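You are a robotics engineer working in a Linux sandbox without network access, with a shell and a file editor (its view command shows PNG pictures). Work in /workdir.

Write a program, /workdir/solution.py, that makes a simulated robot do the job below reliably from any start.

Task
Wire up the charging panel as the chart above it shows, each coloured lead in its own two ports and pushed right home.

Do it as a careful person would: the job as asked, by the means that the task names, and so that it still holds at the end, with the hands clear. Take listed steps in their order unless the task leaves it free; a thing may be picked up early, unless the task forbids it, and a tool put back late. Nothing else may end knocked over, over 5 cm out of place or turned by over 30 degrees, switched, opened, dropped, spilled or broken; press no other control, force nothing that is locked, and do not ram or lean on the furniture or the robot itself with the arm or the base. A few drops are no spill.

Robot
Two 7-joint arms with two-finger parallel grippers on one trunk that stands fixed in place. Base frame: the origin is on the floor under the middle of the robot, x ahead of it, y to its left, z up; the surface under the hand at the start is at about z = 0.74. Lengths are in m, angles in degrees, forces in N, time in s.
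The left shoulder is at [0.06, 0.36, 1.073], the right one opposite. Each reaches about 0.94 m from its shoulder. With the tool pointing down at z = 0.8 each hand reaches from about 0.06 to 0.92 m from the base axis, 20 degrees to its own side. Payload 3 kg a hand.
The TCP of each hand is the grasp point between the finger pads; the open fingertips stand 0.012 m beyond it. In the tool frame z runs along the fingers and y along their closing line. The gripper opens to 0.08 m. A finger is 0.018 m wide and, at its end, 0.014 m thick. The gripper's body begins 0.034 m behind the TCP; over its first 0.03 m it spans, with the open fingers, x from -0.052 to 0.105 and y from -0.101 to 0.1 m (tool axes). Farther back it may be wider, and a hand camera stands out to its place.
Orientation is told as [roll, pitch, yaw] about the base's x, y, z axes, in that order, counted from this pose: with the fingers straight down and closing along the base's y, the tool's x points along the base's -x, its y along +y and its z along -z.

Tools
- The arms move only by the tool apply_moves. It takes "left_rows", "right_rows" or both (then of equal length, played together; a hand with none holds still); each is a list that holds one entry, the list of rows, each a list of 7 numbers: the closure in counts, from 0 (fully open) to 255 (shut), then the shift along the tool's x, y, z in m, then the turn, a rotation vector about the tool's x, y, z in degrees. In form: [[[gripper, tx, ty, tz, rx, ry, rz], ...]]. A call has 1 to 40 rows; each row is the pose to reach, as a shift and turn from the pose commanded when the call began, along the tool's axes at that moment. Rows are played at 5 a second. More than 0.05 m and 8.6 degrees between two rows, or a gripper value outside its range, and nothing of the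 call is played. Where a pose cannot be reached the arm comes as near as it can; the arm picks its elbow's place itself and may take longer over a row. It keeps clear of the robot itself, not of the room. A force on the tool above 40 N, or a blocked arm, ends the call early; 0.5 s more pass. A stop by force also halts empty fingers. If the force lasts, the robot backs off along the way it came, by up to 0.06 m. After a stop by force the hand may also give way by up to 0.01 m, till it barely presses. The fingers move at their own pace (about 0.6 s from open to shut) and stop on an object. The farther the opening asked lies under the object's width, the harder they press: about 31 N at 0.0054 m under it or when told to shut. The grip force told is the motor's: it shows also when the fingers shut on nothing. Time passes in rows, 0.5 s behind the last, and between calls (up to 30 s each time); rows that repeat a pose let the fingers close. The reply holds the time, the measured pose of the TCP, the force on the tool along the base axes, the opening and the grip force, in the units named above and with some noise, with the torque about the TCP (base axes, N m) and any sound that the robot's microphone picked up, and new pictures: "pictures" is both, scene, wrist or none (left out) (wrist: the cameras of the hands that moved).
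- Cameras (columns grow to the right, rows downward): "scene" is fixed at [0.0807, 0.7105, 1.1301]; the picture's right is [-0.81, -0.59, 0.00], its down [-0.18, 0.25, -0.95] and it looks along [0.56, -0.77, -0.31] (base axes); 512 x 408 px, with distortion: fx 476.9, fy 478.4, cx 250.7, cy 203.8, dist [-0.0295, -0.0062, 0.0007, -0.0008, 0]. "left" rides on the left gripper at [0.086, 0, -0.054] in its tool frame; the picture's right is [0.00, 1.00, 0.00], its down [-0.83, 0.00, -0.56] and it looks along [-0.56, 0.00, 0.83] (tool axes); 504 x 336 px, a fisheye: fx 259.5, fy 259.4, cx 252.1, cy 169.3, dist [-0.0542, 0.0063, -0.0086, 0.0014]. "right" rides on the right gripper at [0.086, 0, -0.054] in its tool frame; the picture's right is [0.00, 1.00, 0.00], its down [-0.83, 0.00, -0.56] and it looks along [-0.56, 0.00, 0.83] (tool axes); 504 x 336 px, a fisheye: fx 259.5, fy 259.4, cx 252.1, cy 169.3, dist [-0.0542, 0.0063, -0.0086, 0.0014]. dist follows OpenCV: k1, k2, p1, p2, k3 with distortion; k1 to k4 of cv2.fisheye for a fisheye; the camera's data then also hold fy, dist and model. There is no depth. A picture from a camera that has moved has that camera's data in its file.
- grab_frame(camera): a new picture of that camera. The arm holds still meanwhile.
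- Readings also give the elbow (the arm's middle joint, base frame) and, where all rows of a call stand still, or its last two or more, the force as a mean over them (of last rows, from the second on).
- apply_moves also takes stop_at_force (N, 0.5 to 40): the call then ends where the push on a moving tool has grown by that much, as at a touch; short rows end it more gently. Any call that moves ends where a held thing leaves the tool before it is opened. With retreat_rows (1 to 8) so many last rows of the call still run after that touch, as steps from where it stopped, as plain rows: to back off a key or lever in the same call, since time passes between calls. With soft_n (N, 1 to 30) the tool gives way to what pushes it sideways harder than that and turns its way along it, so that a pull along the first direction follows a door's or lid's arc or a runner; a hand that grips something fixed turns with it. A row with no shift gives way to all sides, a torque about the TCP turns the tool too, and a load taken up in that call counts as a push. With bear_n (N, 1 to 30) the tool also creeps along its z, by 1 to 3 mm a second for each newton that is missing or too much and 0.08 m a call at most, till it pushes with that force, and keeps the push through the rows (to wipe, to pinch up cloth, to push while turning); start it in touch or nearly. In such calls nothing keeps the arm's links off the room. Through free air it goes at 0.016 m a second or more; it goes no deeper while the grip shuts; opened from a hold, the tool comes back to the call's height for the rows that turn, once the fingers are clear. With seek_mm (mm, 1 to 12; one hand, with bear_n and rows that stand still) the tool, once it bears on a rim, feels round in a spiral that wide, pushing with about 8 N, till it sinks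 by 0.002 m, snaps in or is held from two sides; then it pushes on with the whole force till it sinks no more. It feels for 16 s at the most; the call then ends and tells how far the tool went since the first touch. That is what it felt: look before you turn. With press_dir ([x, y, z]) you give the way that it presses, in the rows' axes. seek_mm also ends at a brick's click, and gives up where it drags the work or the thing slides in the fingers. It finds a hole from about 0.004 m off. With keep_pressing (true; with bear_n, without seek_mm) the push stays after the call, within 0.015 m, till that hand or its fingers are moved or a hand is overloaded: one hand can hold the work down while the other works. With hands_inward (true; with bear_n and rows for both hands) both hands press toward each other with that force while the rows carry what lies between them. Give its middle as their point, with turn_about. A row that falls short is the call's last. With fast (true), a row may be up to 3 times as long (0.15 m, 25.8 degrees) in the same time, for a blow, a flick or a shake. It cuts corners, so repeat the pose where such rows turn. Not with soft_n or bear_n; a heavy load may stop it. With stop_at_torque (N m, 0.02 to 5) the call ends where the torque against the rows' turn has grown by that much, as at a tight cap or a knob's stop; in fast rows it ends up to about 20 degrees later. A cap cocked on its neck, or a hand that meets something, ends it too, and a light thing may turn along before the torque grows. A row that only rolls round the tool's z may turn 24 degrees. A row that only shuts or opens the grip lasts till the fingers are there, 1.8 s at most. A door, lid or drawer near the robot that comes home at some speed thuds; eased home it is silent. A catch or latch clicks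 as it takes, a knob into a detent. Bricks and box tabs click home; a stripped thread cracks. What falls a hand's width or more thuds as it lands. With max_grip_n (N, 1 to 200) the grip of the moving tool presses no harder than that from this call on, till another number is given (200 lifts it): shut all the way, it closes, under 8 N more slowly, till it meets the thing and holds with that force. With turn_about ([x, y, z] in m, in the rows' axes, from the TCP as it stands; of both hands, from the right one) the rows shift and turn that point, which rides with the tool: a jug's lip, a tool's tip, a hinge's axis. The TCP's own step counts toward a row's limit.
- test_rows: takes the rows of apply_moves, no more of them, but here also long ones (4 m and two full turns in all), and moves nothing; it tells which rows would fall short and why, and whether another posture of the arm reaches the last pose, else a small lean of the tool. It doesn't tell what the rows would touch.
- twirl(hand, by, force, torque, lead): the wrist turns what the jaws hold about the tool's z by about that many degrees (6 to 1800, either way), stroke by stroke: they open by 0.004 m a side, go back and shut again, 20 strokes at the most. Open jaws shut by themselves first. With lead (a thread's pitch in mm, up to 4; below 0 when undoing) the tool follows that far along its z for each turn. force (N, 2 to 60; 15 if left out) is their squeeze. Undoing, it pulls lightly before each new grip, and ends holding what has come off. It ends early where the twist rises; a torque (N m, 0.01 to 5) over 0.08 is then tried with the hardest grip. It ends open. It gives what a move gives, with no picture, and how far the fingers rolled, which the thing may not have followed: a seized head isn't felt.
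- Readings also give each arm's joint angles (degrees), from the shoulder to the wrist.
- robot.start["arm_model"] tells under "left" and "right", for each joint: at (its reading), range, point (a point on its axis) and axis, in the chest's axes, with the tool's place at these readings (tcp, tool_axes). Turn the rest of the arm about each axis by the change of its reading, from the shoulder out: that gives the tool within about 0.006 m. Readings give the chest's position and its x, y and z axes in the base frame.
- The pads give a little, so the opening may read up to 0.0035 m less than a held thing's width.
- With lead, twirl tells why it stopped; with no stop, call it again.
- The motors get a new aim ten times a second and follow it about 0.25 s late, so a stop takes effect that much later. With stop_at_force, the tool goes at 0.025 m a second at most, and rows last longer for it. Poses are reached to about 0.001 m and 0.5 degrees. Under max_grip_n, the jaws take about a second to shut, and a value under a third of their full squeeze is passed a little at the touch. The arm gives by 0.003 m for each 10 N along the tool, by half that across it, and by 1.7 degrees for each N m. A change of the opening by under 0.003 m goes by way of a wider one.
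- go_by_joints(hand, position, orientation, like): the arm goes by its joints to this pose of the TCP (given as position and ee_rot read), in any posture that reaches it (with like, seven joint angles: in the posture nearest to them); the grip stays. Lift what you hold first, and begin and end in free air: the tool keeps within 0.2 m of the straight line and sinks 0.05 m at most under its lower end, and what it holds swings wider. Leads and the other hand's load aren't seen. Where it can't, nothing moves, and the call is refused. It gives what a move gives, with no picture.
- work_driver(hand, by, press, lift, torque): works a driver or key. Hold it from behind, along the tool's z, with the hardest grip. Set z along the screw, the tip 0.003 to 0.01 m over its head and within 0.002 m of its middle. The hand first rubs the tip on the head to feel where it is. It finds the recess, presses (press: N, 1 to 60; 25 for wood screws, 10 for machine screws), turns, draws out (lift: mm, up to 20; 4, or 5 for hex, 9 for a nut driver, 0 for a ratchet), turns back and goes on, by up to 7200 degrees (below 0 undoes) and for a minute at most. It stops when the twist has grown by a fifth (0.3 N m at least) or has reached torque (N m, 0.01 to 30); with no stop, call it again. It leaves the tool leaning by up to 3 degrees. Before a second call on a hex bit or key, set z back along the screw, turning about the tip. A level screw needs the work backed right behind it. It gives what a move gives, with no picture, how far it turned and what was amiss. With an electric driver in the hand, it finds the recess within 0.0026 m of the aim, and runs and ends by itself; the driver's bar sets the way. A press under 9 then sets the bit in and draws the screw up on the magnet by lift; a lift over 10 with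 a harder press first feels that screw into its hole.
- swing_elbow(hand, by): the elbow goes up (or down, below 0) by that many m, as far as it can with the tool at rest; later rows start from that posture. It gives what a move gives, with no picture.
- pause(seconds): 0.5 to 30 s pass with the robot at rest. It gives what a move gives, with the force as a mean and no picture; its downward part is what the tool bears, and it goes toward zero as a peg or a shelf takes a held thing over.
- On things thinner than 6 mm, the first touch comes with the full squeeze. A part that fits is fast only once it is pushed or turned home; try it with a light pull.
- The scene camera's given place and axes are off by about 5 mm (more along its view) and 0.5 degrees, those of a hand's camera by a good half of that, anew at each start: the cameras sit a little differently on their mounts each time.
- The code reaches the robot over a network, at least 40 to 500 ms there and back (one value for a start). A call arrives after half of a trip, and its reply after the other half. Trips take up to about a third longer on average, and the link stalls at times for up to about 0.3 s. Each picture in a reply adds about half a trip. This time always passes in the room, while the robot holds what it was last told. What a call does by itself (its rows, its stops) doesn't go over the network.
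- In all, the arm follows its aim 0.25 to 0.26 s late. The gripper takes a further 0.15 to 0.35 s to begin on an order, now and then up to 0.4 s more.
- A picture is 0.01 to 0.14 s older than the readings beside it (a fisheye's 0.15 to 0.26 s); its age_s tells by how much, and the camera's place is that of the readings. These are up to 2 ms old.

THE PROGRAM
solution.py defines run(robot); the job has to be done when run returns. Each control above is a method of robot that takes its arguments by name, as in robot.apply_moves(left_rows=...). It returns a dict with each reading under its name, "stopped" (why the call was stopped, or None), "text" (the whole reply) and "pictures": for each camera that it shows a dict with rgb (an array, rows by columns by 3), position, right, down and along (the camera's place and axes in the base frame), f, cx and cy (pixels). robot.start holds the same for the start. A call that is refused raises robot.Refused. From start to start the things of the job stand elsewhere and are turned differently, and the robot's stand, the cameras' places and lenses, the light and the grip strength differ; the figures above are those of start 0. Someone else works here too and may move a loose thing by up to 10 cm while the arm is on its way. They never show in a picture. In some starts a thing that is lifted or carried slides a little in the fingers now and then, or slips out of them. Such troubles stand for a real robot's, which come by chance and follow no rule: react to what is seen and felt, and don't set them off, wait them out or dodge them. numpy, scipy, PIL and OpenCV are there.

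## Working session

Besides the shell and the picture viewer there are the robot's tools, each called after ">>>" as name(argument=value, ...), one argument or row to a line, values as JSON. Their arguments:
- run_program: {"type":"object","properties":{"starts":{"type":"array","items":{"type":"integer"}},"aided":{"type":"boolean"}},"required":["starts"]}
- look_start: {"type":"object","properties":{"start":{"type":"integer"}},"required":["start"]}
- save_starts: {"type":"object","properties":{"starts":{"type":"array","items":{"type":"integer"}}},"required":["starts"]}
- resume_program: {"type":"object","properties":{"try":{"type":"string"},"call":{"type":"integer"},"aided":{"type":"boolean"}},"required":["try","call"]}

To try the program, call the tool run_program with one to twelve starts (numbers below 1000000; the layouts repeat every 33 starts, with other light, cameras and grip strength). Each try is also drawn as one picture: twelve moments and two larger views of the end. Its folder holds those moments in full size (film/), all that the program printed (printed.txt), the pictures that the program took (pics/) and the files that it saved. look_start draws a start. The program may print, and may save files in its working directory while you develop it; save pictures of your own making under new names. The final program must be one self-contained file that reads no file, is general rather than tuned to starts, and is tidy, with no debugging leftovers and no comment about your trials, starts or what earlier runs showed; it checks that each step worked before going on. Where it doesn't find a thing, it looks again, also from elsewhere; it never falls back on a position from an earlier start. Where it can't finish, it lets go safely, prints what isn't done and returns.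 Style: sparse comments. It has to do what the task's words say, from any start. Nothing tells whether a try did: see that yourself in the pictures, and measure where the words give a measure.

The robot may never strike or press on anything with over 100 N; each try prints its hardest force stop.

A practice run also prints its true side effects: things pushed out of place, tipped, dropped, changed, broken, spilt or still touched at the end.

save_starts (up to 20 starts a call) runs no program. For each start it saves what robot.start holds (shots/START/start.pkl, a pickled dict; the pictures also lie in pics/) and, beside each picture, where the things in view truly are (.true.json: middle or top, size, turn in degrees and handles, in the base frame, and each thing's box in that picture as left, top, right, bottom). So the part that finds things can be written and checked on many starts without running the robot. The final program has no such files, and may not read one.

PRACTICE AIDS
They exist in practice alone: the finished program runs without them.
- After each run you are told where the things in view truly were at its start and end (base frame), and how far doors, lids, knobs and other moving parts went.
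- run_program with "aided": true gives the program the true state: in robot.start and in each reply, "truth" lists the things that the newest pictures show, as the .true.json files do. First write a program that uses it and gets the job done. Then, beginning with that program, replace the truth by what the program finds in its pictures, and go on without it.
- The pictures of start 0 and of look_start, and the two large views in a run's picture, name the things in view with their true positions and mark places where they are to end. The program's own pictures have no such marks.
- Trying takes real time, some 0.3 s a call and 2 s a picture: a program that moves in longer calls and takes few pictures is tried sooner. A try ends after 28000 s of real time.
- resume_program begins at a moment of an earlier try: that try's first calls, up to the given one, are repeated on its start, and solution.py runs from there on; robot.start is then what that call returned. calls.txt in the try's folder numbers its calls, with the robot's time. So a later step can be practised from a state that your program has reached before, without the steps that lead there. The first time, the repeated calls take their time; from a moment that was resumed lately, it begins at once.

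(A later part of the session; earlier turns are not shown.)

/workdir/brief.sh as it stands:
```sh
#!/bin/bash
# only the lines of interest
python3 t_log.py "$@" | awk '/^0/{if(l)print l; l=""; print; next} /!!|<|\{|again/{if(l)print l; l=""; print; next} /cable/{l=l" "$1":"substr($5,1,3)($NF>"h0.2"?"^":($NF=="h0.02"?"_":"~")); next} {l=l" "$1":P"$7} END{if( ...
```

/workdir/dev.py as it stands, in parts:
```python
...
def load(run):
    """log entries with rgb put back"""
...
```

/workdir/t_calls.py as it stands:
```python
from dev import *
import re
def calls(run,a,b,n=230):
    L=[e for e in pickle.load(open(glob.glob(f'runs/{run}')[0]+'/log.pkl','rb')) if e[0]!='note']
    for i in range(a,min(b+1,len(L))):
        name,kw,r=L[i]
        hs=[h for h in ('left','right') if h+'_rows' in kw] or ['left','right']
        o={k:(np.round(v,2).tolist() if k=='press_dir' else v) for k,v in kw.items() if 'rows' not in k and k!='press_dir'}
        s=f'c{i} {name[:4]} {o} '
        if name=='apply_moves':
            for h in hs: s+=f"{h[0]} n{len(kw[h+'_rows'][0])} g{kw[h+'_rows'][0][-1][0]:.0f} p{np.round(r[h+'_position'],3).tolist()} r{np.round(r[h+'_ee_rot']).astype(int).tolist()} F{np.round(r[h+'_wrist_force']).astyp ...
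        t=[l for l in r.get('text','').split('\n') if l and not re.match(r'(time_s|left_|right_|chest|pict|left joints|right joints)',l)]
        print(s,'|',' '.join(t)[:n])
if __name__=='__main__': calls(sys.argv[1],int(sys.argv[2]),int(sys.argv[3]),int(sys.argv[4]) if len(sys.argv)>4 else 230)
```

>>> run_program(
  starts=[18,19,20,21,22,23,24,25,26,7,15],
  aided=true,
)

```text
start 18: the program ran to its end; ended at 637 s after 256 calls; force stops 0; side effects: none; picture: runs/014_start18/film.png
truly, at the start (base frame, m): red patch lead middle [0.568, -0.17, 0.743]; red banana plug middle [0.658, -0.106, 0.747], turned 104.0 degrees; red banana plug middle [0.678, -0.183, 0.747], turned 104.0 degrees; yellow patch lead middle [0.449, 0.025, 0.743]; yellow banana plug middle [0.575, 0.133, 0.747], turned 102.0 degrees; yellow banana plug middle [0.608, -0.02, 0.747], turned 102.0 degrees; blue patch lead middle [0.587, -0.006, 0.743]; blue banana plug middle [0.694, 0.025, 0.747], turned 85.0 degrees; blue banana plug middle [0.686, -0.055, 0.747], turned 85.0 degrees; black patch lead middle [0.548, -0.363, 0.743]; black banana plug middle [0.692, -0.282, 0.747], turned 91.0 degrees; black banana plug middle [0.695, -0.438, 0.747], turned 91.0 degrees; wet cell middle [0.55, -0.552, 0.792], turned -94.0 degrees; wet cell middle [0.655, -0.552, 0.792], turned -88.0 degrees; wire guard middle [0.61, 0.39, 0.783], turned 90.0 degrees; wet cell middle [0.76, -0.552, 0.792], turned 94.0 degrees
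truly, at the end (base frame, m): red patch lead middle [0.642, 0.099, 0.777]; red banana plug middle [0.743, 0.154, 0.786], turned 90.0 degrees; red banana plug middle [0.743, 0.045, 0.786], turned 91.0 degrees; yellow patch lead middle [0.63, 0.035, 0.761]; yellow banana plug middle [0.743, 0.212, 0.786], turned 90.0 degrees; yellow banana plug middle [0.743, -0.143, 0.786], turned 90.0 degrees; blue patch lead middle [0.642, -0.255, 0.776]; blue banana plug middle [0.743, -0.201, 0.786], turned 90.0 degrees; blue banana plug middle [0.743, -0.308, 0.786], turned 90.0 degrees; black patch lead middle [0.63, -0.19, 0.759]; black banana plug middle [0.743, -0.013, 0.786], turned 90.0 degrees; black banana plug middle [0.743, -0.366, 0.786], turned 90.0 degrees; wet cell middle [0.55, -0.637, 0.792], turned -87.0 degrees; wet cell middle [0.655, -0.637, 0.792], turned 86.0 degrees; wet cell middle [0.55, -0.552, 0.792], turned -94.0 degrees; dry cell middle [0.54, 0.79, 0.765], turned -65.0 degrees
All four leads are in their ports and pushed home.

start 19: the program ran to its end; ended at 622 s after 236 calls; force stops 0; side effects: none; picture: runs/014_start19/film.png
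truly, at the start (base frame, m): red patch lead middle [0.61, -0.13, 0.745]; red banana plug middle [0.715, -0.095, 0.747], turned 87.0 degrees; red banana plug middle [0.71, -0.175, 0.747], turned 87.0 degrees; yellow patch lead middle [0.559, 0.162, 0.743]; yellow banana plug middle [0.703, 0.243, 0.747], turned 91.0 degrees; yellow banana plug middle [0.706, 0.087, 0.747], turned 91.0 degrees; blue patch lead middle [0.638, -0.063, 0.743]; blue banana plug middle [0.712, 0.02, 0.747], turned 116.0 degrees; blue banana plug middle [0.748, -0.052, 0.747], turned 117.0 degrees; black patch lead middle [0.51, -0.263, 0.743]; black banana plug middle [0.674, -0.239, 0.747], turned 70.0 degrees; black banana plug middle [0.621, -0.386, 0.747], turned 70.0 degrees; wire guard middle [0.66, 0.39, 0.783], turned 90.0 degrees; swivel hook middle [0.555, 0.395, 0.767], turned -90.0 degrees; lamp globe middle [0.725, 0.475, 0.774], turned 90.0 degrees; bulb middle [0.56, 0.5, 0.773], turned 90.0 degrees
truly, at the end (base frame, m): red patch lead middle [0.692, 0.1, 0.776]; red banana plug middle [0.793, 0.154, 0.786], turned 90.0 degrees; red banana plug middle [0.793, 0.045, 0.786], turned 90.0 degrees; yellow patch lead middle [0.679, 0.035, 0.76]; yellow banana plug middle [0.793, 0.211, 0.786], turned 90.0 degrees; yellow banana plug middle [0.793, -0.143, 0.786], turned 90.0 degrees; blue patch lead middle [0.691, -0.255, 0.779]; blue banana plug middle [0.793, -0.201, 0.786], turned 90.0 degrees; blue banana plug middle [0.793, -0.309, 0.786], turned 90.0 degrees; black patch lead middle [0.679, -0.19, 0.759]; black banana plug middle [0.793, -0.013, 0.786], turned 90.0 degrees; black banana plug middle [0.793, -0.366, 0.786], turned 90.0 degrees; wet cell middle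 [0.6, -0.637, 0.792], turned -87.0 degrees; wet cell middle [0.6, -0.553, 0.792], turned -94.0 degrees; dry cell middle [0.59, 0.79, 0.765], turned -65.0 degrees; wet cell middle [0.705, -0.637, 0.792], turned 86.0 degrees
All four leads are in their ports and pushed home.

start 20: the program ran to its end; ended at 672 s after 286 calls; force stops 1, the hardest at 40 N; side effects: none; picture: runs/014_start20/film.png
truly, at the start (base frame, m): red patch lead middle [0.582, -0.147, 0.743]; red banana plug middle [0.66, -0.068, 0.747], turned 114.0 degrees; red banana plug middle [0.692, -0.142, 0.747], turned 114.0 degrees; yellow patch lead middle [0.559, 0.229, 0.743]; yellow banana plug middle [0.719, 0.273, 0.747], turned 77.0 degrees; yellow banana plug middle [0.683, 0.121, 0.747], turned 77.0 degrees; blue patch lead middle [0.603, 0.071, 0.743]; blue banana plug middle [0.713, 0.073, 0.747], turned 70.0 degrees; blue banana plug middle [0.686, -0.002, 0.747], turned 70.0 degrees; black patch lead middle [0.581, -0.349, 0.743]; black banana plug middle [0.663, -0.205, 0.747], turned 122.0 degrees; black banana plug middle [0.746, -0.337, 0.747], turned 122.0 degrees; wet cell middle [0.6, -0.503, 0.792], turned -94.0 degrees; wet cell middle [0.705, -0.502, 0.792], turned -88.0 degrees; wet cell middle [0.6, -0.587, 0.792], turned -87.0 degrees
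truly, at the end (base frame, m): red patch lead middle [0.692, 0.15, 0.777]; red banana plug middle [0.793, 0.203, 0.786], turned 90.0 degrees; red banana plug middle [0.793, 0.094, 0.786], turned 90.0 degrees; yellow patch lead middle [0.681, 0.082, 0.76]; yellow banana plug middle [0.793, 0.261, 0.786], turned 90.0 degrees; yellow banana plug middle [0.793, -0.094, 0.786], turned 90.0 degrees; blue patch lead middle [0.691, -0.206, 0.777]; blue banana plug middle [0.793, -0.152, 0.786], turned 90.0 degrees; blue banana plug middle [0.793, -0.259, 0.786], turned 90.0 degrees; black patch lead middle [0.679, -0.14, 0.76]; black banana plug middle [0.793, 0.036, 0.786], turned 90.0 degrees; black banana plug middle [0.793, -0.316, 0.786], turned 90.0 degrees; wet cell middle [0.6, -0.587, 0.792], turned -87.0 degrees; bulb middle [0.56, 0.55, 0.773], turned 90.0 degrees; wet cell middle [0.705, -0.587, 0.792], turned 86.0 degrees; wet cell middle [0.6, -0.503, 0.792], turned -94.0 degrees
All four leads are in their ports and pushed home.

start 21: the program ran to its end; ended at 565 s after 253 calls; force stops 0; side effects: none; picture: runs/014_start21/film.png
truly, at the start (base frame, m): red patch lead middle [0.597, -0.099, 0.743]; red banana plug middle [0.704, -0.071, 0.747], turned 84.0 degrees; red banana plug middle [0.695, -0.15, 0.747], turned 84.0 degrees; yellow patch lead middle [0.572, 0.202, 0.743]; yellow banana plug middle [0.718, 0.281, 0.747], turned 90.0 degrees; yellow banana plug middle [0.718, 0.125, 0.747], turned 90.0 degrees; blue patch lead middle [0.608, 0.056, 0.743]; blue banana plug middle [0.719, 0.063, 0.747], turned 72.0 degrees; blue banana plug middle [0.694, -0.013, 0.747], turned 72.0 degrees; black patch lead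 middle [0.575, -0.3, 0.743]; black banana plug middle [0.724, -0.227, 0.747], turned 88.0 degrees; black banana plug middle [0.718, -0.383, 0.747], turned 88.0 degrees; wet cell middle [0.6, -0.502, 0.792], turned -94.0 degrees; wet cell middle [0.705, -0.502, 0.792], turned -88.0 degrees; wet cell middle [0.6, -0.587, 0.792], turned -87.0 degrees; wire guard middle [0.66, 0.44, 0.783], turned 90.0 degrees
truly, at the end (base frame, m): red patch lead middle [0.692, 0.15, 0.777]; red banana plug middle [0.793, 0.204, 0.786], turned 90.0 degrees; red banana plug middle [0.793, 0.095, 0.786], turned 90.0 degrees; yellow patch lead middle [0.679, 0.085, 0.76]; yellow banana plug middle [0.793, 0.262, 0.786], turned 90.0 degrees; yellow banana plug middle [0.793, -0.093, 0.786], turned 90.0 degrees; blue patch lead middle [0.692, -0.205, 0.776]; blue banana plug middle [0.793, -0.151, 0.786], turned 90.0 degrees; blue banana plug middle [0.793, -0.258, 0.786], turned 90.0 degrees; black patch lead middle [0.679, -0.14, 0.759]; black banana plug middle [0.793, 0.037, 0.786], turned 90.0 degrees; black banana plug middle [0.792, -0.316, 0.786], turned 90.0 degrees; wet cell middle [0.6, -0.587, 0.792], turned -87.0 degrees; bulb middle [0.56, 0.55, 0.773], turned 90.0 degrees; wet cell middle [0.6, -0.502, 0.792], turned -94.0 degrees; wet cell middle [0.705, -0.587, 0.792], turned 86.0 degrees
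All four leads are in their ports and pushed home.

start 22: the program ran to its end; ended at 642 s after 271 calls; force stops 1, the hardest at 40 N; side effects: none; picture: runs/014_start22/film.png
truly, at the start (base frame, m): red patch lead middle [0.583, -0.166, 0.743]; red banana plug middle [0.676, -0.134, 0.747], turned 85.0 degrees; red banana plug middle [0.695, -0.198, 0.747], turned 89.0 degrees; yellow patch lead middle [0.542, 0.112, 0.743]; yellow banana plug middle [0.678, 0.207, 0.747], turned 97.0 degrees; yellow banana plug middle [0.697, 0.052, 0.747], turned 97.0 degrees; blue patch lead middle [0.622, -0.056, 0.743]; blue banana plug middle [0.715, -0.001, 0.747], turned 100.0 degrees; blue banana plug middle [0.732, -0.078, 0.747], turned 96.0 degrees; black patch lead middle [0.584, -0.386, 0.743]; black banana plug middle [0.708, -0.275, 0.747], turned 104.0 degrees; black banana plug middle [0.745, -0.427, 0.747], turned 104.0 degrees; wet cell middle [0.6, -0.553, 0.792], turned -94.0 degrees; wire guard middle [0.66, 0.39, 0.783], turned 90.0 degrees; wet cell middle [0.705, -0.552, 0.792], turned -88.0 degrees; swivel hook middle [0.555, 0.395, 0.767], turned -90.0 degrees
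truly, at the end (base frame, m): red patch lead middle [0.692, 0.101, 0.773]; red banana plug middle [0.793, 0.153, 0.786], turned 90.0 degrees; red banana plug middle [0.793, 0.045, 0.786], turned 90.0 degrees; yellow patch lead middle [0.68, 0.035, 0.76]; yellow banana plug middle [0.793, 0.211, 0.786], turned 90.0 degrees; yellow banana plug middle [0.793, -0.143, 0.786], turned 90.0 degrees; blue patch lead middle [0.692, -0.256, 0.776]; blue banana plug middle [0.793, -0.201, 0.786], turned 90.0 degrees; blue banana plug middle [0.793, -0.308, 0.786], turned 90.0 degrees; black patch lead middle [0.68, -0.191, 0.759]; black banana plug middle [0.793, -0.013, 0.786], turned 90.0 degrees; black banana plug middle [0.793, -0.366, 0.786], turned 90.0 degrees; wet cell middle [0.6, -0.637, 0.792], turned -87.0 degrees; wet cell middle [0.6, -0.553, 0.792], turned -94.0 degrees; dry cell middle [0.59, 0.79, 0.765], turned -65.0 degrees; wet cell middle [0.705, -0.637, 0.792], turned 86.0 degrees
All four leads are in their ports and pushed home.

start 23: the program ran to its end; ended at 570 s after 236 calls; force stops 0; side effects: none; picture: runs/014_start23/film.png
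truly, at the start (base frame, m): red patch lead middle [0.63, -0.017, 0.743]; red banana plug middle [0.727, 0.036, 0.747], turned 97.0 degrees; red banana plug middle [0.737, -0.044, 0.747], turned 97.0 degrees; yellow patch lead middle [0.539, 0.243, 0.743]; yellow banana plug middle [0.659, 0.356, 0.747], turned 105.0 degrees; yellow banana plug middle [0.7, 0.206, 0.747], turned 105.0 degrees; blue patch lead middle [0.644, 0.11, 0.743]; blue banana plug middle [0.743, 0.159, 0.747], turned 95.0 degrees; blue banana plug middle [0.75, 0.079, 0.747], turned 95.0 degrees; black patch lead middle [0.52, -0.243, 0.743]; black banana plug middle [0.611, -0.104, 0.747], turned 119.0 degrees; black banana plug middle [0.686, -0.241, 0.747], turned 119.0 degrees; wet cell middle [0.6, -0.403, 0.792], turned -94.0 degrees; wet cell middle [0.705, -0.402, 0.792], turned -88.0 degrees; wet cell middle [0.81, -0.402, 0.792], turned 94.0 degrees; wet cell middle [0.6, -0.487, 0.792], turned -87.0 degrees
truly, at the end (base frame, m): red patch lead middle [0.692, 0.25, 0.777]; red banana plug middle [0.793, 0.304, 0.786], turned 90.0 degrees; red banana plug middle [0.793, 0.195, 0.786], turned 90.0 degrees; yellow patch lead middle [0.679, 0.185, 0.76]; yellow banana plug middle [0.793, 0.361, 0.786], turned 90.0 degrees; yellow banana plug middle [0.793, 0.007, 0.786], turned 90.0 degrees; blue patch lead middle [0.691, -0.106, 0.778]; blue banana plug middle [0.792, -0.052, 0.786], turned 90.0 degrees; blue banana plug middle [0.793, -0.158, 0.786], turned 90.0 degrees; black patch lead middle [0.679, -0.04, 0.759]; black banana plug middle [0.793, 0.137, 0.786], turned 90.0 degrees; black banana plug middle [0.793, -0.216, 0.786], turned 90.0 degrees; bulb middle [0.56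, 0.65, 0.773], turned 90.0 degrees; swivel hook middle [0.555, 0.545, 0.767], turned -90.0 degrees; blue cell carrier middle [0.695, -0.723, 0.812], turned -90.0 degrees; lamp globe middle [0.725, 0.625, 0.774], turned 90.0 degrees
All four leads are in their ports and pushed home.

start 24: the program ran to its end; ended at 809 s after 319 calls; force stops 0; side effects: none; picture: runs/014_start24/film.png
truly, at the start (base frame, m): red patch lead middle [0.515, 0.045, 0.743]; red banana plug middle [0.617, 0.087, 0.747], turned 91.0 degrees; red banana plug middle [0.619, 0.007, 0.747], turned 91.0 degrees; yellow patch lead middle [0.528, 0.288, 0.743]; yellow banana plug middle [0.694, 0.284, 0.747], turned 60.0 degrees; yellow banana plug middle [0.617, 0.148, 0.747], turned 60.0 degrees; blue patch lead middle [0.589, 0.141, 0.743]; blue banana plug middle [0.682, 0.2, 0.747], turned 101.0 degrees; blue banana plug middle [0.698, 0.122, 0.747], turned 101.0 degrees; black patch lead middle [0.451, -0.276, 0.743]; black banana plug middle [0.556, -0.147, 0.747], turned 112.0 degrees; black banana plug middle [0.615, -0.291, 0.747], turned 112.0 degrees; wire guard middle [0.61, 0.49, 0.783], turned 90.0 degrees; swivel hook middle [0.505, 0.495, 0.767], turned -90.0 degrees; lamp globe middle [0.675, 0.575, 0.774], turned 90.0 degrees; bulb middle [0.51, 0.6, 0.773], turned 90.0 degrees
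truly, at the end (base frame, m): red patch lead middle [0.642, 0.2, 0.773]; red banana plug middle [0.743, 0.253, 0.786], turned 90.0 degrees; red banana plug middle [0.743, 0.145, 0.786], turned 90.0 degrees; yellow patch lead middle [0.63, 0.134, 0.761]; yellow banana plug middle [0.743, 0.311, 0.786], turned 90.0 degrees; yellow banana plug middle [0.743, -0.043, 0.786], turned 90.0 degrees; blue patch lead middle [0.641, -0.155, 0.777]; blue banana plug middle [0.743, -0.101, 0.786], turned 90.0 degrees; blue banana plug middle [0.743, -0.209, 0.786], turned 90.0 degrees; black patch lead middle [0.629, -0.091, 0.759]; black banana plug middle [0.743, 0.086, 0.786], turned 90.0 degrees; black banana plug middle [0.743, -0.267, 0.786], turned 90.0 degrees; bulb middle [0.51, 0.6, 0.773], turned 90.0 degrees; wet cell middle [0.55, -0.537, 0.792], turned -87.0 degrees; blue cell carrier middle [0.645, -0.773, 0.812], turned -90.0 degrees; wet cell middle [0.655, -0.537, 0.792], turned 86.0 degrees
All four leads are in their ports and pushed home.

start 25: the program ran to its end; ended at 669 s after 253 calls; force stops 0; side effects: none; picture: runs/014_start25/film.png
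truly, at the start (base frame, m): red patch lead middle [0.593, -0.149, 0.743]; red banana plug middle [0.692, -0.1, 0.747], turned 95.0 degrees; red banana plug middle [0.699, -0.179, 0.747], turned 95.0 degrees; yellow patch lead middle [0.51, 0.108, 0.743]; yellow banana plug middle [0.675, 0.127, 0.747], turned 68.0 degrees; yellow banana plug middle [0.617, -0.018, 0.747], turned 68.0 degrees; blue patch lead middle [0.584, -0.031, 0.743]; blue banana plug middle [0.685, 0.016, 0.747], turned 94.0 degrees; blue banana plug middle [0.69, -0.064, 0.747], turned 94.0 degrees; black patch lead middle [0.443, -0.305, 0.743]; black banana plug middle [0.585, -0.219, 0.747], turned 93.0 degrees; black banana plug middle [0.593, -0.375, 0.747], turned 93.0 degrees; wire guard middle [0.61, 0.39, 0.783], turned 90.0 degrees; wet cell middle [0.55, -0.552, 0.792], turned -94.0 degrees; wet cell middle [0.655, -0.552, 0.792], turned -88.0 degrees; lamp globe middle [0.675, 0.475, 0.774], turned 90.0 degrees
truly, at the end (base frame, m): red patch lead middle [0.642, 0.099, 0.777]; red banana plug middle [0.743, 0.154, 0.786], turned 90.0 degrees; red banana plug middle [0.743, 0.045, 0.786], turned 90.0 degrees; yellow patch lead middle [0.632, 0.033, 0.76]; yellow banana plug middle [0.743, 0.212, 0.786], turned 90.0 degrees; yellow banana plug middle [0.743, -0.143, 0.786], turned 90.0 degrees; blue patch lead middle [0.643, -0.253, 0.771]; blue banana plug middle [0.743, -0.201, 0.786], turned 90.0 degrees; blue banana plug middle [0.743, -0.308, 0.786], turned 90.0 degrees; black patch lead middle [0.629, -0.19, 0.76]; black banana plug middle [0.743, -0.013, 0.786], turned 90.0 degrees; black banana plug middle [0.743, -0.366, 0.786], turned 90.0 degrees; wet cell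 middle [0.55, -0.637, 0.792], turned -87.0 degrees; wet cell middle [0.655, -0.637, 0.792], turned 86.0 degrees; wet cell middle [0.55, -0.552, 0.792], turned -94.0 degrees; dry cell middle [0.54, 0.79, 0.765], turned -65.0 degrees
All four leads are in their ports and pushed home.

start 26: the program ran to its end; ended at 667 s after 278 calls; force stops 0; side effects: none; picture: runs/014_start26/film.png
truly, at the start (base frame, m): red patch lead middle [0.575, -0.013, 0.743]; red banana plug middle [0.674, 0.038, 0.747], turned 96.0 degrees; red banana plug middle [0.682, -0.042, 0.747], turned 96.0 degrees; yellow patch lead middle [0.589, 0.379, 0.743]; yellow banana plug middle [0.751, 0.412, 0.747], turned 74.0 degrees; yellow banana plug middle [0.707, 0.263, 0.747], turned 74.0 degrees; blue patch lead middle [0.614, 0.076, 0.743]; blue banana plug middle [0.679, 0.161, 0.747], turned 126.0 degrees; blue banana plug middle [0.726, 0.096, 0.747], turned 126.0 degrees; black patch lead middle [0.539, -0.146, 0.743]; black banana plug middle [0.692, -0.083, 0.747], turned 84.0 degrees; black banana plug middle [0.676, -0.238, 0.747], turned 84.0 degrees; wet cell middle [0.6, -0.403, 0.792], turned -94.0 degrees; wet cell middle [0.705, -0.402, 0.792], turned -88.0 degrees; wet cell middle [0.81, -0.402, 0.792], turned 94.0 degrees; swivel hook middle [0.555, 0.545, 0.767], turned -90.0 degrees
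truly, at the end (base frame, m): red patch lead middle [0.692, 0.25, 0.776]; red banana plug middle [0.793, 0.304, 0.786], turned 90.0 degrees; red banana plug middle [0.793, 0.195, 0.786], turned 90.0 degrees; yellow patch lead middle [0.679, 0.185, 0.76]; yellow banana plug middle [0.793, 0.361, 0.786], turned 90.0 degrees; yellow banana plug middle [0.793, 0.007, 0.786], turned 90.0 degrees; blue patch lead middle [0.692, -0.098, 0.774]; blue banana plug middle [0.793, -0.052, 0.786], turned 90.0 degrees; blue banana plug middle [0.793, -0.159, 0.786], turned 90.0 degrees; black patch lead middle [0.679, -0.04, 0.759]; black banana plug middle [0.793, 0.136, 0.786], turned 90.0 degrees; black banana plug middle [0.793, -0.216, 0.786], turned 90.0 degrees; bulb middle [0.56, 0.65, 0.773], turned 90.0 degrees; swivel hook middle [0.555, 0.545, 0.767], turned -90.0 degrees; lamp globe middle [0.725, 0.625, 0.774], turned 90.0 degrees; blue cell carrier middle [0.695, -0.723, 0.812], turned -90.0 degrees
All four leads are in their ports and pushed home.

start 7: the program ran to its end; ended at 596 s after 237 calls; force stops 0; side effects: none; picture: runs/014_start7/film.png
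truly, at the start (base frame, m): red patch lead middle [0.574, -0.039, 0.743]; red banana plug middle [0.656, 0.035, 0.747], turned 111.0 degrees; red banana plug middle [0.684, -0.04, 0.747], turned 111.0 degrees; yellow patch lead middle [0.456, 0.147, 0.743]; yellow banana plug middle [0.579, 0.259, 0.747], turned 104.0 degrees; yellow banana plug middle [0.617, 0.107, 0.748], turned 104.0 degrees; blue patch lead middle [0.599, 0.116, 0.743]; blue banana plug middle [0.701, 0.157, 0.747], turned 90.0 degrees; blue banana plug middle [0.702, 0.077, 0.747], turned 90.0 degrees; black patch lead middle [0.495, -0.097, 0.744]; black banana plug middle [0.658, -0.118, 0.748], turned 54.0 degrees; black banana plug middle [0.569, -0.247, 0.747], turned 54.0 degrees; wet cell middle [0.55, -0.403, 0.792], turned -94.0 degrees
truly, at the end (base frame, m): red patch lead middle [0.642, 0.249, 0.775]; red banana plug middle [0.743, 0.303, 0.786], turned 90.0 degrees; red banana plug middle [0.743, 0.194, 0.786], turned 90.0 degrees; yellow patch lead middle [0.631, 0.182, 0.76]; yellow banana plug middle [0.743, 0.361, 0.786], turned 90.0 degrees; yellow banana plug middle [0.743, 0.006, 0.786], turned 90.0 degrees; blue patch lead middle [0.641, -0.106, 0.776]; blue banana plug middle [0.743, -0.051, 0.786], turned 90.0 degrees; blue banana plug middle [0.743, -0.159, 0.786], turned 90.0 degrees; black patch lead middle [0.63, -0.04, 0.76]; black banana plug middle [0.743, 0.136, 0.786], turned 91.0 degrees; black banana plug middle [0.743, -0.216, 0.786], turned 90.0 degrees; bulb middle [0.51, 0.65, 0.773], turned 90.0 degrees; lamp globe middle [0.675, 0.625, 0.774], turned 90.0 degrees; blue cell carrier middle [0.645, -0.723, 0.812], turned -90.0 degrees; wire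 guard middle [0.61, 0.54, 0.783], turned 90.0 degrees
All four leads are in their ports and pushed home.

start 15: the program ran to its end; ended at 733 s after 285 calls; force stops 0; side effects: none; picture: runs/014_start15/film.png
truly, at the start (base frame, m): red patch lead middle [0.508, -0.142, 0.743]; red banana plug middle [0.602, -0.083, 0.747], turned 101.0 degrees; red banana plug middle [0.617, -0.162, 0.747], turned 101.0 degrees; yellow patch lead middle [0.551, 0.092, 0.744]; yellow banana plug middle [0.695, 0.172, 0.747], turned 91.0 degrees; yellow banana plug middle [0.7, 0.016, 0.747], turned 90.0 degrees; blue patch lead middle [0.602, 0.022, 0.743]; blue banana plug middle [0.706, 0.061, 0.747], turned 89.0 degrees; blue banana plug middle [0.705, -0.019, 0.747], turned 89.0 degrees; black patch lead middle [0.53, -0.401, 0.743]; black banana plug middle [0.674, -0.318, 0.747], turned 92.0 degrees; black banana plug middle [0.678, -0.474, 0.747], turned 92.0 degrees; swivel hook middle [0.505, 0.345, 0.767], turned -90.0 degrees
truly, at the end (base frame, m): red patch lead middle [0.642, 0.051, 0.775]; red banana plug middle [0.743, 0.104, 0.786], turned 90.0 degrees; red banana plug middle [0.743, -0.005, 0.786], turned 90.0 degrees; yellow patch lead middle [0.63, -0.015, 0.76]; yellow banana plug middle [0.743, 0.162, 0.786], turned 90.0 degrees; yellow banana plug middle [0.743, -0.193, 0.786], turned 90.0 degrees; blue patch lead middle [0.641, -0.305, 0.778]; blue banana plug middle [0.743, -0.251, 0.786], turned 90.0 degrees; blue banana plug middle [0.743, -0.358, 0.786], turned 90.0 degrees; black patch lead middle [0.629, -0.239, 0.761]; black banana plug middle [0.743, -0.063, 0.786], turned 90.0 degrees; black banana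 plug middle [0.743, -0.416, 0.786], turned 90.0 degrees; wet cell middle [0.55, -0.687, 0.792], turned -87.0 degrees; wet cell middle [0.55, -0.602, 0.792], turned -94.0 degrees; wet cell middle [0.655, -0.687, 0.792], turned 86.0 degrees; dry cell middle [0.54, 0.74, 0.765], turned -65.0 degrees
All four leads are in their ports and pushed home.
```

```bash
cd /workdir && ./brief.sh '014_*'; cat devwrap.py
```

```text
014_start15 733s All four leads are in their ports and pushed home. 
 #1:yel~ #2:bla~ #3:blu^ #4:red^ #5:red~ #6:red^ #7:P1 #8:P2 #9:P6 #10:P5 #11:P0 #12:P4 #13:bla_ #14:P7 #15:P3
014_start18 636s All four leads are in their ports and pushed home. 
 #1:P0 #2:red^ #3:P1 #4:P2 #5:bla~ #6:blu^ #7:P6 #8:P5 #9:bla~ #10:P7 #11:P3 #12:yel~ #13:P4
014_start19 622s All four leads are in their ports and pushed home. 
 #1:yel~ #2:red^ #3:P1 #4:P2 #5:bla~ #6:blu^ #7:P6 #8:P5 #9:P7 #10:P3 #11:P0 #12:P4
014_start20 672s All four leads are in their ports and pushed home. 
 #1:yel~ #2:red^
 #3 c52 t137 plug red left 1 fit1.00(0.7 -0.4 -1.6 -1) [snap -1.6] !! there is no way to take hold of the red lead
 #5:bla~ #6:blu^ #7:P6 #8:P2 #9:P5 #10:bla~ #11:P0 #12:yel~ #13:P4 #14:P7
 #15 c268 t628 plug black right 3 fit0.98(0.6 -1.0 -1.9 -1) <row 11 (right hand): the force on the tool> [snap -1.8]
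014_start21 565s All four leads are in their ports and pushed home. 
 #1:yel~ #2:red^ #3:P1 #4:P2 #5:bla~ #6:blu^ #7:P6 #8:P5 #9:bla~ #10:P7 #11:P3 #12:P0 #13:P4
014_start22 642s All four leads are in their ports and pushed home. 
 #1:yel~ #2:red^ #3:P1 #4:P2 #5:bla~ #6:blu^ #7:P6 #8:P5 #9:bla~
 #10 c178 t427 plug black right 7 fit1.00(2.0 0.9 -1.4 0) <row 2 (right hand): the force on the tool > !! the plug slipped away
 #11:P7 #12:P3 #13:P0 #14:P4
014_start23 570s All four leads are in their ports and pushed home. 
 #1:yel~ #2:red^ #3:P1 #4:P2 #5:bla~ #6:blu^ #7:P6 #8:P5 #9:P7 #10:P3 #11:P0 #12:P4
014_start24 809s All four leads are in their ports and pushed home. 
 #1:yel~ #2:bla~ #3:blu^ #4:red^ #5:P1 #6:P2 #7:P6 #8:P5 #9:P7 #10:P3 #11:yel~ #12:P0
 #13 c235 t604 plug yellow left 4 fit1.00(1.5 -0.1 -2.2 -0) !! the arm cannot take the yellow plug to its port from here
 #14 c251 t643 plug yellow left 4 fit1.00(2.0 -0.6 -1.2 2) !! the arm cannot take the yellow plug to its port from here
 #15:yel~ #16:yel~ #17:P4
014_start25 668s All four leads are in their ports and pushed home. 
 #1:P0 #2:red^ #3:P1 #4:P2 #5:yel~ #6:bla~ #7:blu^ #8:P6 #9:P5 #10:bla~ #11:P4 #12:P7 #13:P3
014_start26 667s All four leads are in their ports and pushed home. 
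 #1:yel~ #2:red^ #3:P1 #4:P2 #5:bla~ #6:blu^ #7:P6 #8:P5 #9:P7 #10:P3 #11:yel~ #12:P0
 #13 c235 t535 plug yellow left 4 fit1.00(1.5 0.5 -0.7 0) [no 15.6] [no 13.6] !! the plug did not go in
 #14:P4
014_start7 596s All four leads are in their ports and pushed home. 
 #1:bla~ #2:P0 #3:red^ #4:P1 #5:P2 #6:yel~ #7:blu^ #8:P6 #9:P5 #10:P7 #11:P3 #12:P4


# ---- development wrapper ----
import pickle, traceback
_LOG = []
def note(*a):
    _LOG.append(("note", a))
class _Proxy:
    def __init__(s, r): s._r = r; s.start = r.start; s.Refused = r.Refused; s._add("start", {}, r.start)
    def _add(s, name, kw, res):
        d = {k: v for k, v in res.items() if k != "pictures"}
        d["pictures"] = {c: {k: v for k, v in p.items() if k != "rgb"} for c, p in (res.get("pictures") or {}).items()}
        _LOG.append((name, kw, d))
    def __getattr__(s, name):
        def call(**kw):
            res = getattr(s._r, name)(**kw); s._add(name, kw, res); return res
        return call
_run = run
def run(robot):
    try:
        _run(_Proxy(robot))
    except Exception:
        print(traceback.format_exc()[-900:])
    finally:
        pickle.dump(_LOG, open("log.pkl", "wb"))
```

View /workdir/runs/014_start20/film.png

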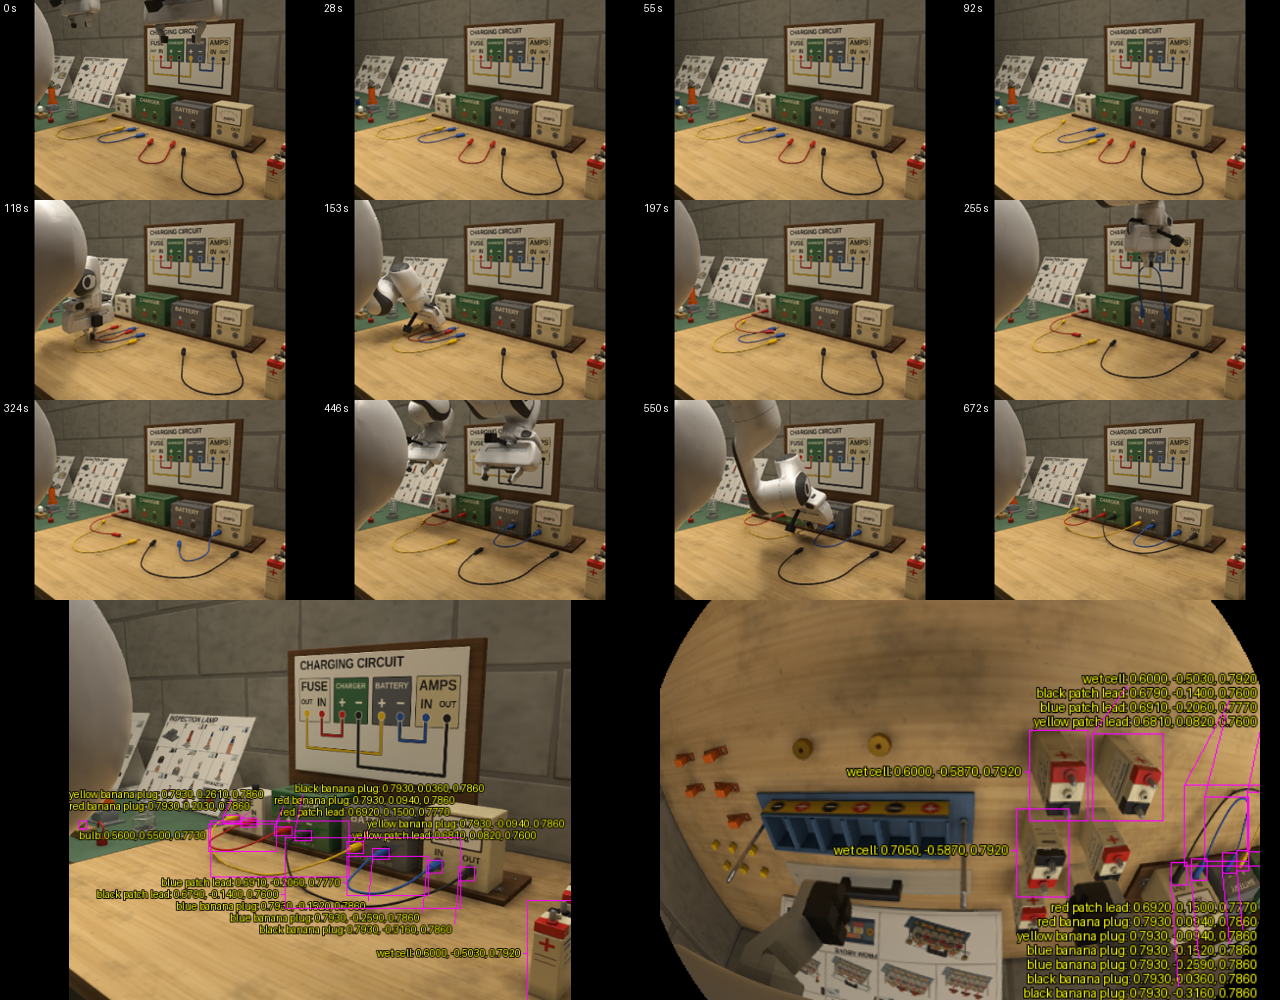

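```bash
cd /workdir && python3 t_calls.py 014_start22 178 200 | cut -c1-260; echo; python3 t_calls.py 014_start26 240 262 | cut -c1-260; echo;  python3 t_calls.py 014_start20 272 280 | cut -c1-260
```

```text
c178 test {}  | every row is in reach
c179 appl {} r n8 g169 p[0.698, -0.38, 0.941] r[0, -28, -8] F[1, 0, 0] w27.3  | 
c180 appl {'pictures': 'wrist'} r n5 g169 p[0.697, -0.385, 0.859] r[0, -28, -8] F[0, 0, 0] w27.3  | 
c181 appl {'pictures': 'wrist'} r n4 g169 p[0.697, -0.383, 0.805] r[0, -28, -8] F[0, 0, 0] w27.3  | 
c182 appl {} r n3 g169 p[0.699, -0.384, 0.778] r[0, -28, -8] F[-1, 0, 1] w27.3  | 
c183 appl {'stop_at_force': 8} r n4 g169 p[0.698, -0.383, 0.762] r[0, -28, -8] F[0, 0, 0] w27.3  | 
c184 appl {'stop_at_force': 3} r n10 g169 p[0.698, -0.384, 0.755] r[0, -28, -8] F[0, 0, 0] w27.3  | stopped in row 9 (right hand): the force on the tool changed by as much as was asked; the commanded pose now lies on the row's line, as far along as the tool go
c185 appl {} r n4 g255 p[0.698, -0.383, 0.755] r[0, -28, -8] F[0, 0, 1] w13.6  | stops so far: 1, the hardest at 40 N stopped in row 2 (right hand): the force on the tool passed its limit at 40 N (the readings are from after the stop); the commanded pose is no
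c186 test {}  | every row is in reach
c187 appl {} r n6 g255 p[0.711, -0.366, 0.818] r[0, -28, 0] F[0, 0, 0] w0.1  | stops so far: 1, the hardest at 40 N
c188 appl {} r n5 g255 p[0.742, -0.366, 0.794] r[0, -28, 0] F[0, 0, 0] w0.1  | stops so far: 1, the hardest at 40 N
c189 appl {} r n3 g169 p[0.742, -0.366, 0.794] r[0, -28, 0] F[0, 0, 0] w27.4  | stops so far: 1, the hardest at 40 N
c190 appl {} r n3 g169 p[0.735, -0.366, 0.824] r[0, -28, 0] F[0, 0, 0] w27.4  | stops so far: 1, the hardest at 40 N
c191 appl {} r n4 g169 p[0.734, -0.366, 0.939] r[0, -28, 0] F[0, -1, 0] w27.4  | stops so far: 1, the hardest at 40 N
c192 appl {} l n9 g0 p[0.54, 0.68, 1.0] r[0, 0, 0] F[0, 1, -1] w79.9 r n9 g169 p[0.539, -0.681, 1.002] r[0, 0, 0] F[0, 1, 1] w27.4  | stops so far: 1, the hardest at 40 N
c193 appl {'pictures': 'wrist'} l n20 g0 p[0.729, 0.114, 0.987] r[0, 8, 0] F[0, 0, -1] w79.9 r n20 g0 p[0.731, -0.266, 0.988] r[0, 8, 0] F[1, 0, -1] w79.6  | stops so far: 1, the hardest at 40 N
c194 appl {'pictures': 'wrist'} l n6 g0 p[0.611, 0.111, 0.992] r[0, 36, 0] F[0, 0, -1] w79.9 r n6 g0 p[0.612, -0.271, 0.99] r[0, 36, 0] F[-1, 0, 0] w79.6  | stops so far: 1, the hardest at 40 N
c195 appl {} l n13 g0 p[0.537, 0.682, 0.999] r[0, 0, 0] F[0, 0, 1] w79.9 r n13 g0 p[0.542, -0.678, 0.997] r[0, 0, 0] F[0, 0, 0] w79.6  | stops so far: 1, the hardest at 40 N
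c196 test {}  | every row is in reach
c197 appl {} r n8 g169 p[0.699, -0.383, 0.941] r[0, -28, -7] F[0, -1, -1] w27.5  | stops so far: 1, the hardest at 40 N
c198 appl {'pictures': 'wrist'} r n5 g169 p[0.697, -0.38, 0.86] r[0, -28, -7] F[0, 1, 0] w27.5  | stops so far: 1, the hardest at 40 N
c199 appl {'pictures': 'wrist'} r n4 g169 p[0.699, -0.382, 0.805] r[0, -28, -7] F[0, -1, 0] w27.5  | stops so far: 1, the hardest at 40 N
c200 appl {} r n3 g169 p[0.697, -0.383, 0.779] r[0, -28, -6] F[1, 0, 0] w27.5  | stops so far: 1, the hardest at 40 N

c240 appl {'stop_at_force': 8} l n4 g169 p[0.538, 0.124, 0.762] r[0, -28, -66] F[0, 1, 0] w27.6  | 
c241 appl {'stop_at_force': 3} l n11 g169 p[0.539, 0.122, 0.755] r[0, -28, -66] F[0, 0, 0] w27.6  | stopped in row 11 (left hand): the force on the tool changed by as much as was asked; the commanded pose now lies on the row's line, as far along as the tool go
c242 appl {} l n4 g255 p[0.539, 0.122, 0.756] r[0, -28, -66] F[-1, 0, 0] w13.6  | 
c243 test {}  | every row is in reach
c244 appl {} l n15 g255 p[0.71, 0.006, 0.818] r[0, -28, 0] F[0, 0, 0] w14.0  | 
c245 appl {} l n5 g255 p[0.741, 0.007, 0.795] r[0, -28, 0] F[-1, 1, 0] w14.0  | 
c246 appl {} l n2 g255 p[0.742, 0.008, 0.795] r[0, -28, 0] F[0, 1, 0] w14.0  | 
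c247 appl {'bear_n': 16, 'seek_mm': 5} l n5 g255 p[0.756, 0.012, 0.792] r[0, -28, 0] F[-10, -1, -1] w14.0  | the left tool went since the first touch: [0.0009, 0.0051, -0.0026]
c248 appl {} l n2 g255 p[0.748, 0.014, 0.794] r[0, -28, 0] F[0, 0, 0] w14.0  | 
c249 appl {} l n3 g255 p[0.742, 0.007, 0.793] r[0, -28, 0] F[1, 0, 0] w14.0  | 
c250 appl {'bear_n': 16, 'seek_mm': 9} l n5 g255 p[0.758, 0.004, 0.789] r[0, -28, 0] F[-10, 0, 0] w14.0  | the left tool went since the first touch: [0.0021, -0.002, -0.005]
c251 appl {} l n2 g255 p[0.749, 0.005, 0.79] r[0, -28, 0] F[0, 0, 0] w14.0  | 
c252 appl {} l n23 g255 p[0.538, 0.121, 0.763] r[0, -28, -66] F[2, 0, 0] w13.9  | 
c253 appl {} l n3 g169 p[0.538, 0.121, 0.762] r[0, -28, -66] F[0, 0, 0] w26.9  | 
c254 appl {} l n3 g169 p[0.531, 0.122, 0.793] r[0, -28, -66] F[0, 0, 0] w26.9  | 
c255 appl {} l n5 g169 p[0.53, 0.122, 0.938] r[0, -28, -66] F[0, 1, 0] w26.9  | 
c256 appl {} l n13 g169 p[0.539, 0.679, 1.002] r[0, 0, 0] F[0, 0, 0] w26.9 r n13 g0 p[0.539, -0.681, 1.0] r[0, 0, 0] F[0, 1, 0] w79.8  | 
c257 appl {'pictures': 'wrist'} l n20 g0 p[0.731, 0.264, 0.989] r[0, 8, 0] F[0, 0, 0] w79.7 r n20 g0 p[0.729, -0.117, 0.99] r[0, 8, 0] F[0, 0, 0] w79.8  | 
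c258 appl {'pictures': 'wrist'} l n7 g0 p[0.61, 0.265, 0.99] r[0, 36, 0] F[0, -1, 0] w79.7 r n7 g0 p[0.611, -0.118, 0.992] r[0, 36, 0] F[0, -1, 0] w79.8  | 
c259 appl {} l n13 g0 p[0.54, 0.678, 1.004] r[0, 0, 0] F[0, -1, 0] w79.7 r n13 g0 p[0.541, -0.681, 1.0] r[0, 0, 0] F[-1, -1, 0] w79.8  | 
c260 test {}  | every row is in reach
c261 appl {} l n13 g169 p[0.54, 0.12, 0.868] r[0, -28, -67] F[1, 0, 0] w26.8  | 
c262 appl {'pictures': 'wrist'} l n3 g169 p[0.539, 0.119, 0.86] r[0, -28, -67] F[-1, 0, 0] w26.8  | 

c272 appl {} r n3 g169 p[0.603, -0.146, 0.775] r[0, -28, 21] F[0, 1, 0] w26.9  | 
c273 appl {'stop_at_force': 8} r n4 g169 p[0.602, -0.145, 0.763] r[0, -28, 21] F[-1, 0, 0] w26.9  | 
c274 appl {'stop_at_force': 3} r n11 g169 p[0.603, -0.144, 0.755] r[0, -28, 21] F[0, 1, 0] w26.9  | stops so far: 1, the hardest at 40 N stopped in row 11 (right hand): the force on the tool passed its limit at 40 N (the readings are from after the stop); the 
c275 appl {} r n4 g255 p[0.602, -0.144, 0.755] r[0, -28, 21] F[0, -1, -1] w13.6  | stops so far: 1, the hardest at 40 N
c276 test {}  | every row is in reach
c277 appl {} r n15 g255 p[0.709, 0.036, 0.819] r[0, -28, 0] F[0, -1, -1] w13.6  | stops so far: 1, the hardest at 40 N
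c278 appl {} r n5 g255 p[0.741, 0.037, 0.792] r[0, -28, 0] F[0, 0, 0] w13.6  | stops so far: 1, the hardest at 40 N
c279 appl {} r n2 g255 p[0.74, 0.035, 0.795] r[0, -28, 0] F[0, 0, 0] w13.6  | stops so far: 1, the hardest at 40 N
c280 appl {'bear_n': 16, 'seek_mm': 5} r n5 g255 p[0.772, 0.037, 0.794] r[0, -27, 0] F[-1, 0, -2] w13.6  | the right tool went since the first touch: [0.0061, 0.0005, 0.0004] heard: snap stops so far: 1, the hardest at 40 N stopped in row 5 (right hand): it sa
```

```bash
cd /workdir && cat t_calls.py; python3 - <<'E'
import pickle
L=[e for e in pickle.load(open('runs/014_start22/log.pkl','rb')) if e[0]!='note']
for k in (184,185,187):
    print(k, L[k][2]['text'][:1500]); print()
E
cat runs/014_start22/printed.txt | tail -5; ls runs/014_start22
```

```text
from dev import *
import re
def calls(run,a,b,n=230):
    L=[e for e in pickle.load(open(glob.glob(f'runs/{run}')[0]+'/log.pkl','rb')) if e[0]!='note']
    for i in range(a,min(b+1,len(L))):
        name,kw,r=L[i]
        hs=[h for h in ('left','right') if h+'_rows' in kw] or ['left','right']
        o={k:(np.round(v,2).tolist() if k=='press_dir' else v) for k,v in kw.items() if 'rows' not in k and k!='press_dir'}
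        s=f'c{i} {name[:4]} {o} '
        if name=='apply_moves':
            for h in hs: s+=f"{h[0]} n{len(kw[h+'_rows'][0])} g{kw[h+'_rows'][0][-1][0]:.0f} p{np.round(r[h+'_position'],3).tolist()} r{np.round(r[h+'_ee_rot']).astype(int).tolist()} F{np.round(r[h+'_wrist_force']).astype(int).tolist()} w{1e3*r[h+'_width']:.1f} "
        t=[l for l in r.get('text','').split('\n') if l and not re.match(r'(time_s|left_|right_|chest|pict|left joints|right joints)',l)]
        print(s,'|',' '.join(t)[:n])
if __name__=='__main__': calls(sys.argv[1],int(sys.argv[2]),int(sys.argv[3]),int(sys.argv[4]) if len(sys.argv)>4 else 230)
184 time_s: 438.6
left_position: [0.5369, 0.6822, 0.9997]
left_ee_rot: [0.1, -0.3, 0.0]
left_wrist_force: [0.3, 0.4, -0.6]
left_wrist_torque: [-0.02, -0.02, 0.01]
left_width: 0.0799
left_gripper_force: 0.1
left_joint angles: [-20.0, 9.2, -14.5, 118.2, 3.0, 52.7, -36.2]
left_elbow: [0.176, 0.4244, 1.3711]
right_position: [0.6975, -0.3836, 0.7549]
right_ee_rot: [-0.3, -27.8, -7.9]
right_wrist_force: [0.3, -0.1, 0.5]
right_wrist_torque: [0.01, -0.01, -0.01]
right_width: 0.0273
right_gripper_force: 0.1
right_joint angles: [4.4, 45.7, 3.2, 111.9, 62.8, -10.2, -50.6]
right_elbow: [0.3404, -0.3322, 1.2341]
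right joints allow a turn about the tool's z of: [180.0, -290.0]
chest position: [0.0001, -0.0001, 1.073]
chest axes: [[1.0, 0.0, 0.0], [0.0, 1.0, 0.0], [0.0, 0.0, 1.0]]
stopped in row 9 (right hand): the force on the tool changed by as much as was asked; the commanded pose now lies on the row's line, as far along as the tool got

185 time_s: 439.6
left_position: [0.5369, 0.6824, 0.9996]
left_ee_rot: [0.1, -0.3, 0.0]
left_wrist_force: [0.7, 0.5, 0.1]
left_wrist_torque: [-0.01, 0.04, -0.02]
left_width: 0.0799
left_gripper_force: 0.1
left_joint angles: [-20.0, 9.2, -14.5, 118.2, 3.0, 52.7, -36.2]
left_elbow: [0.176, 0.4244, 1.3711]
right_position: [0.6978, -0.3832, 0.7552]
right_ee_rot: [-0.1, -27.9, -7.8]
right_wrist_force: [-0.2, -0.2, 1.3]
right_wrist_torque: [0.0, 0.02, -0.01]
right_width: 0.0136
right_gripper_force: 27.6
right_joint angles: [3.6, 45.7, 4.1, 111.9, 62.6, -10.5, -50.9]
right_elbow: [0.3429, -0.3367, 1.2361]
right joints allow a turn about the tool's z of: [180.0, -290.0]
chest position: [0.0001, 0.0, 1.073]
chest axes: [[1.0, 0.0, 0.0], [0.0, 1.0, -0.0001], [0.0, 0.0001, 1.0]]
stops so far: 1, the hardest at 40 N
stopped in row 2 (right hand): the force on the tool passed its limit at 40 N (the readings are from after the stop); the commanded pose is now the measured one

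187 time_s: 441.8
left_position: [0.537, 0.6821, 0.9996]
left_ee_rot: [0.1, -0.3, 0.0]
left_wrist_force: [-0.6, 0.3, -0.2]
left_wrist_torque: [0.02, -0.02, -0.01]
left_width: 0.0799
left_gripper_force: 0.0
left_joint angles: [-20.0, 9.2, -14.5, 118.2, 3.0, 52.7, -36.1]
left_elbow: [0.176, 0.4244, 1.3711]
right_position: [0.7106, -0.366, 0.8181]
right_ee_rot: [-0.1, -27.9, -0.1]
right_wrist_force: [-0.1, -0.3, 0.0]
right_wrist_torque: [0.0, 0.02, -0.01]
right_width: 0.0001
right_gripper_force: 20.8
right_joint angles: [13.2, 37.1, -6.9, 115.5, 57.8, -0.1, -48.9]
right_elbow: [0.3127, -0.3115, 1.2746]
right joints allow a turn about the tool's z of: [180.0, -270.0]
chest position: [0.0001, -0.0001, 1.073]
chest axes: [[1.0, 0.0, 0.0], [0.0, 1.0, 0.0], [0.0, 0.0, 1.0]]
stops so far: 1, the hardest at 40 N

All four leads are in their ports and pushed home.
calls.txt
film
film.png
log.pkl
pics
printed.txt
solution.py
```

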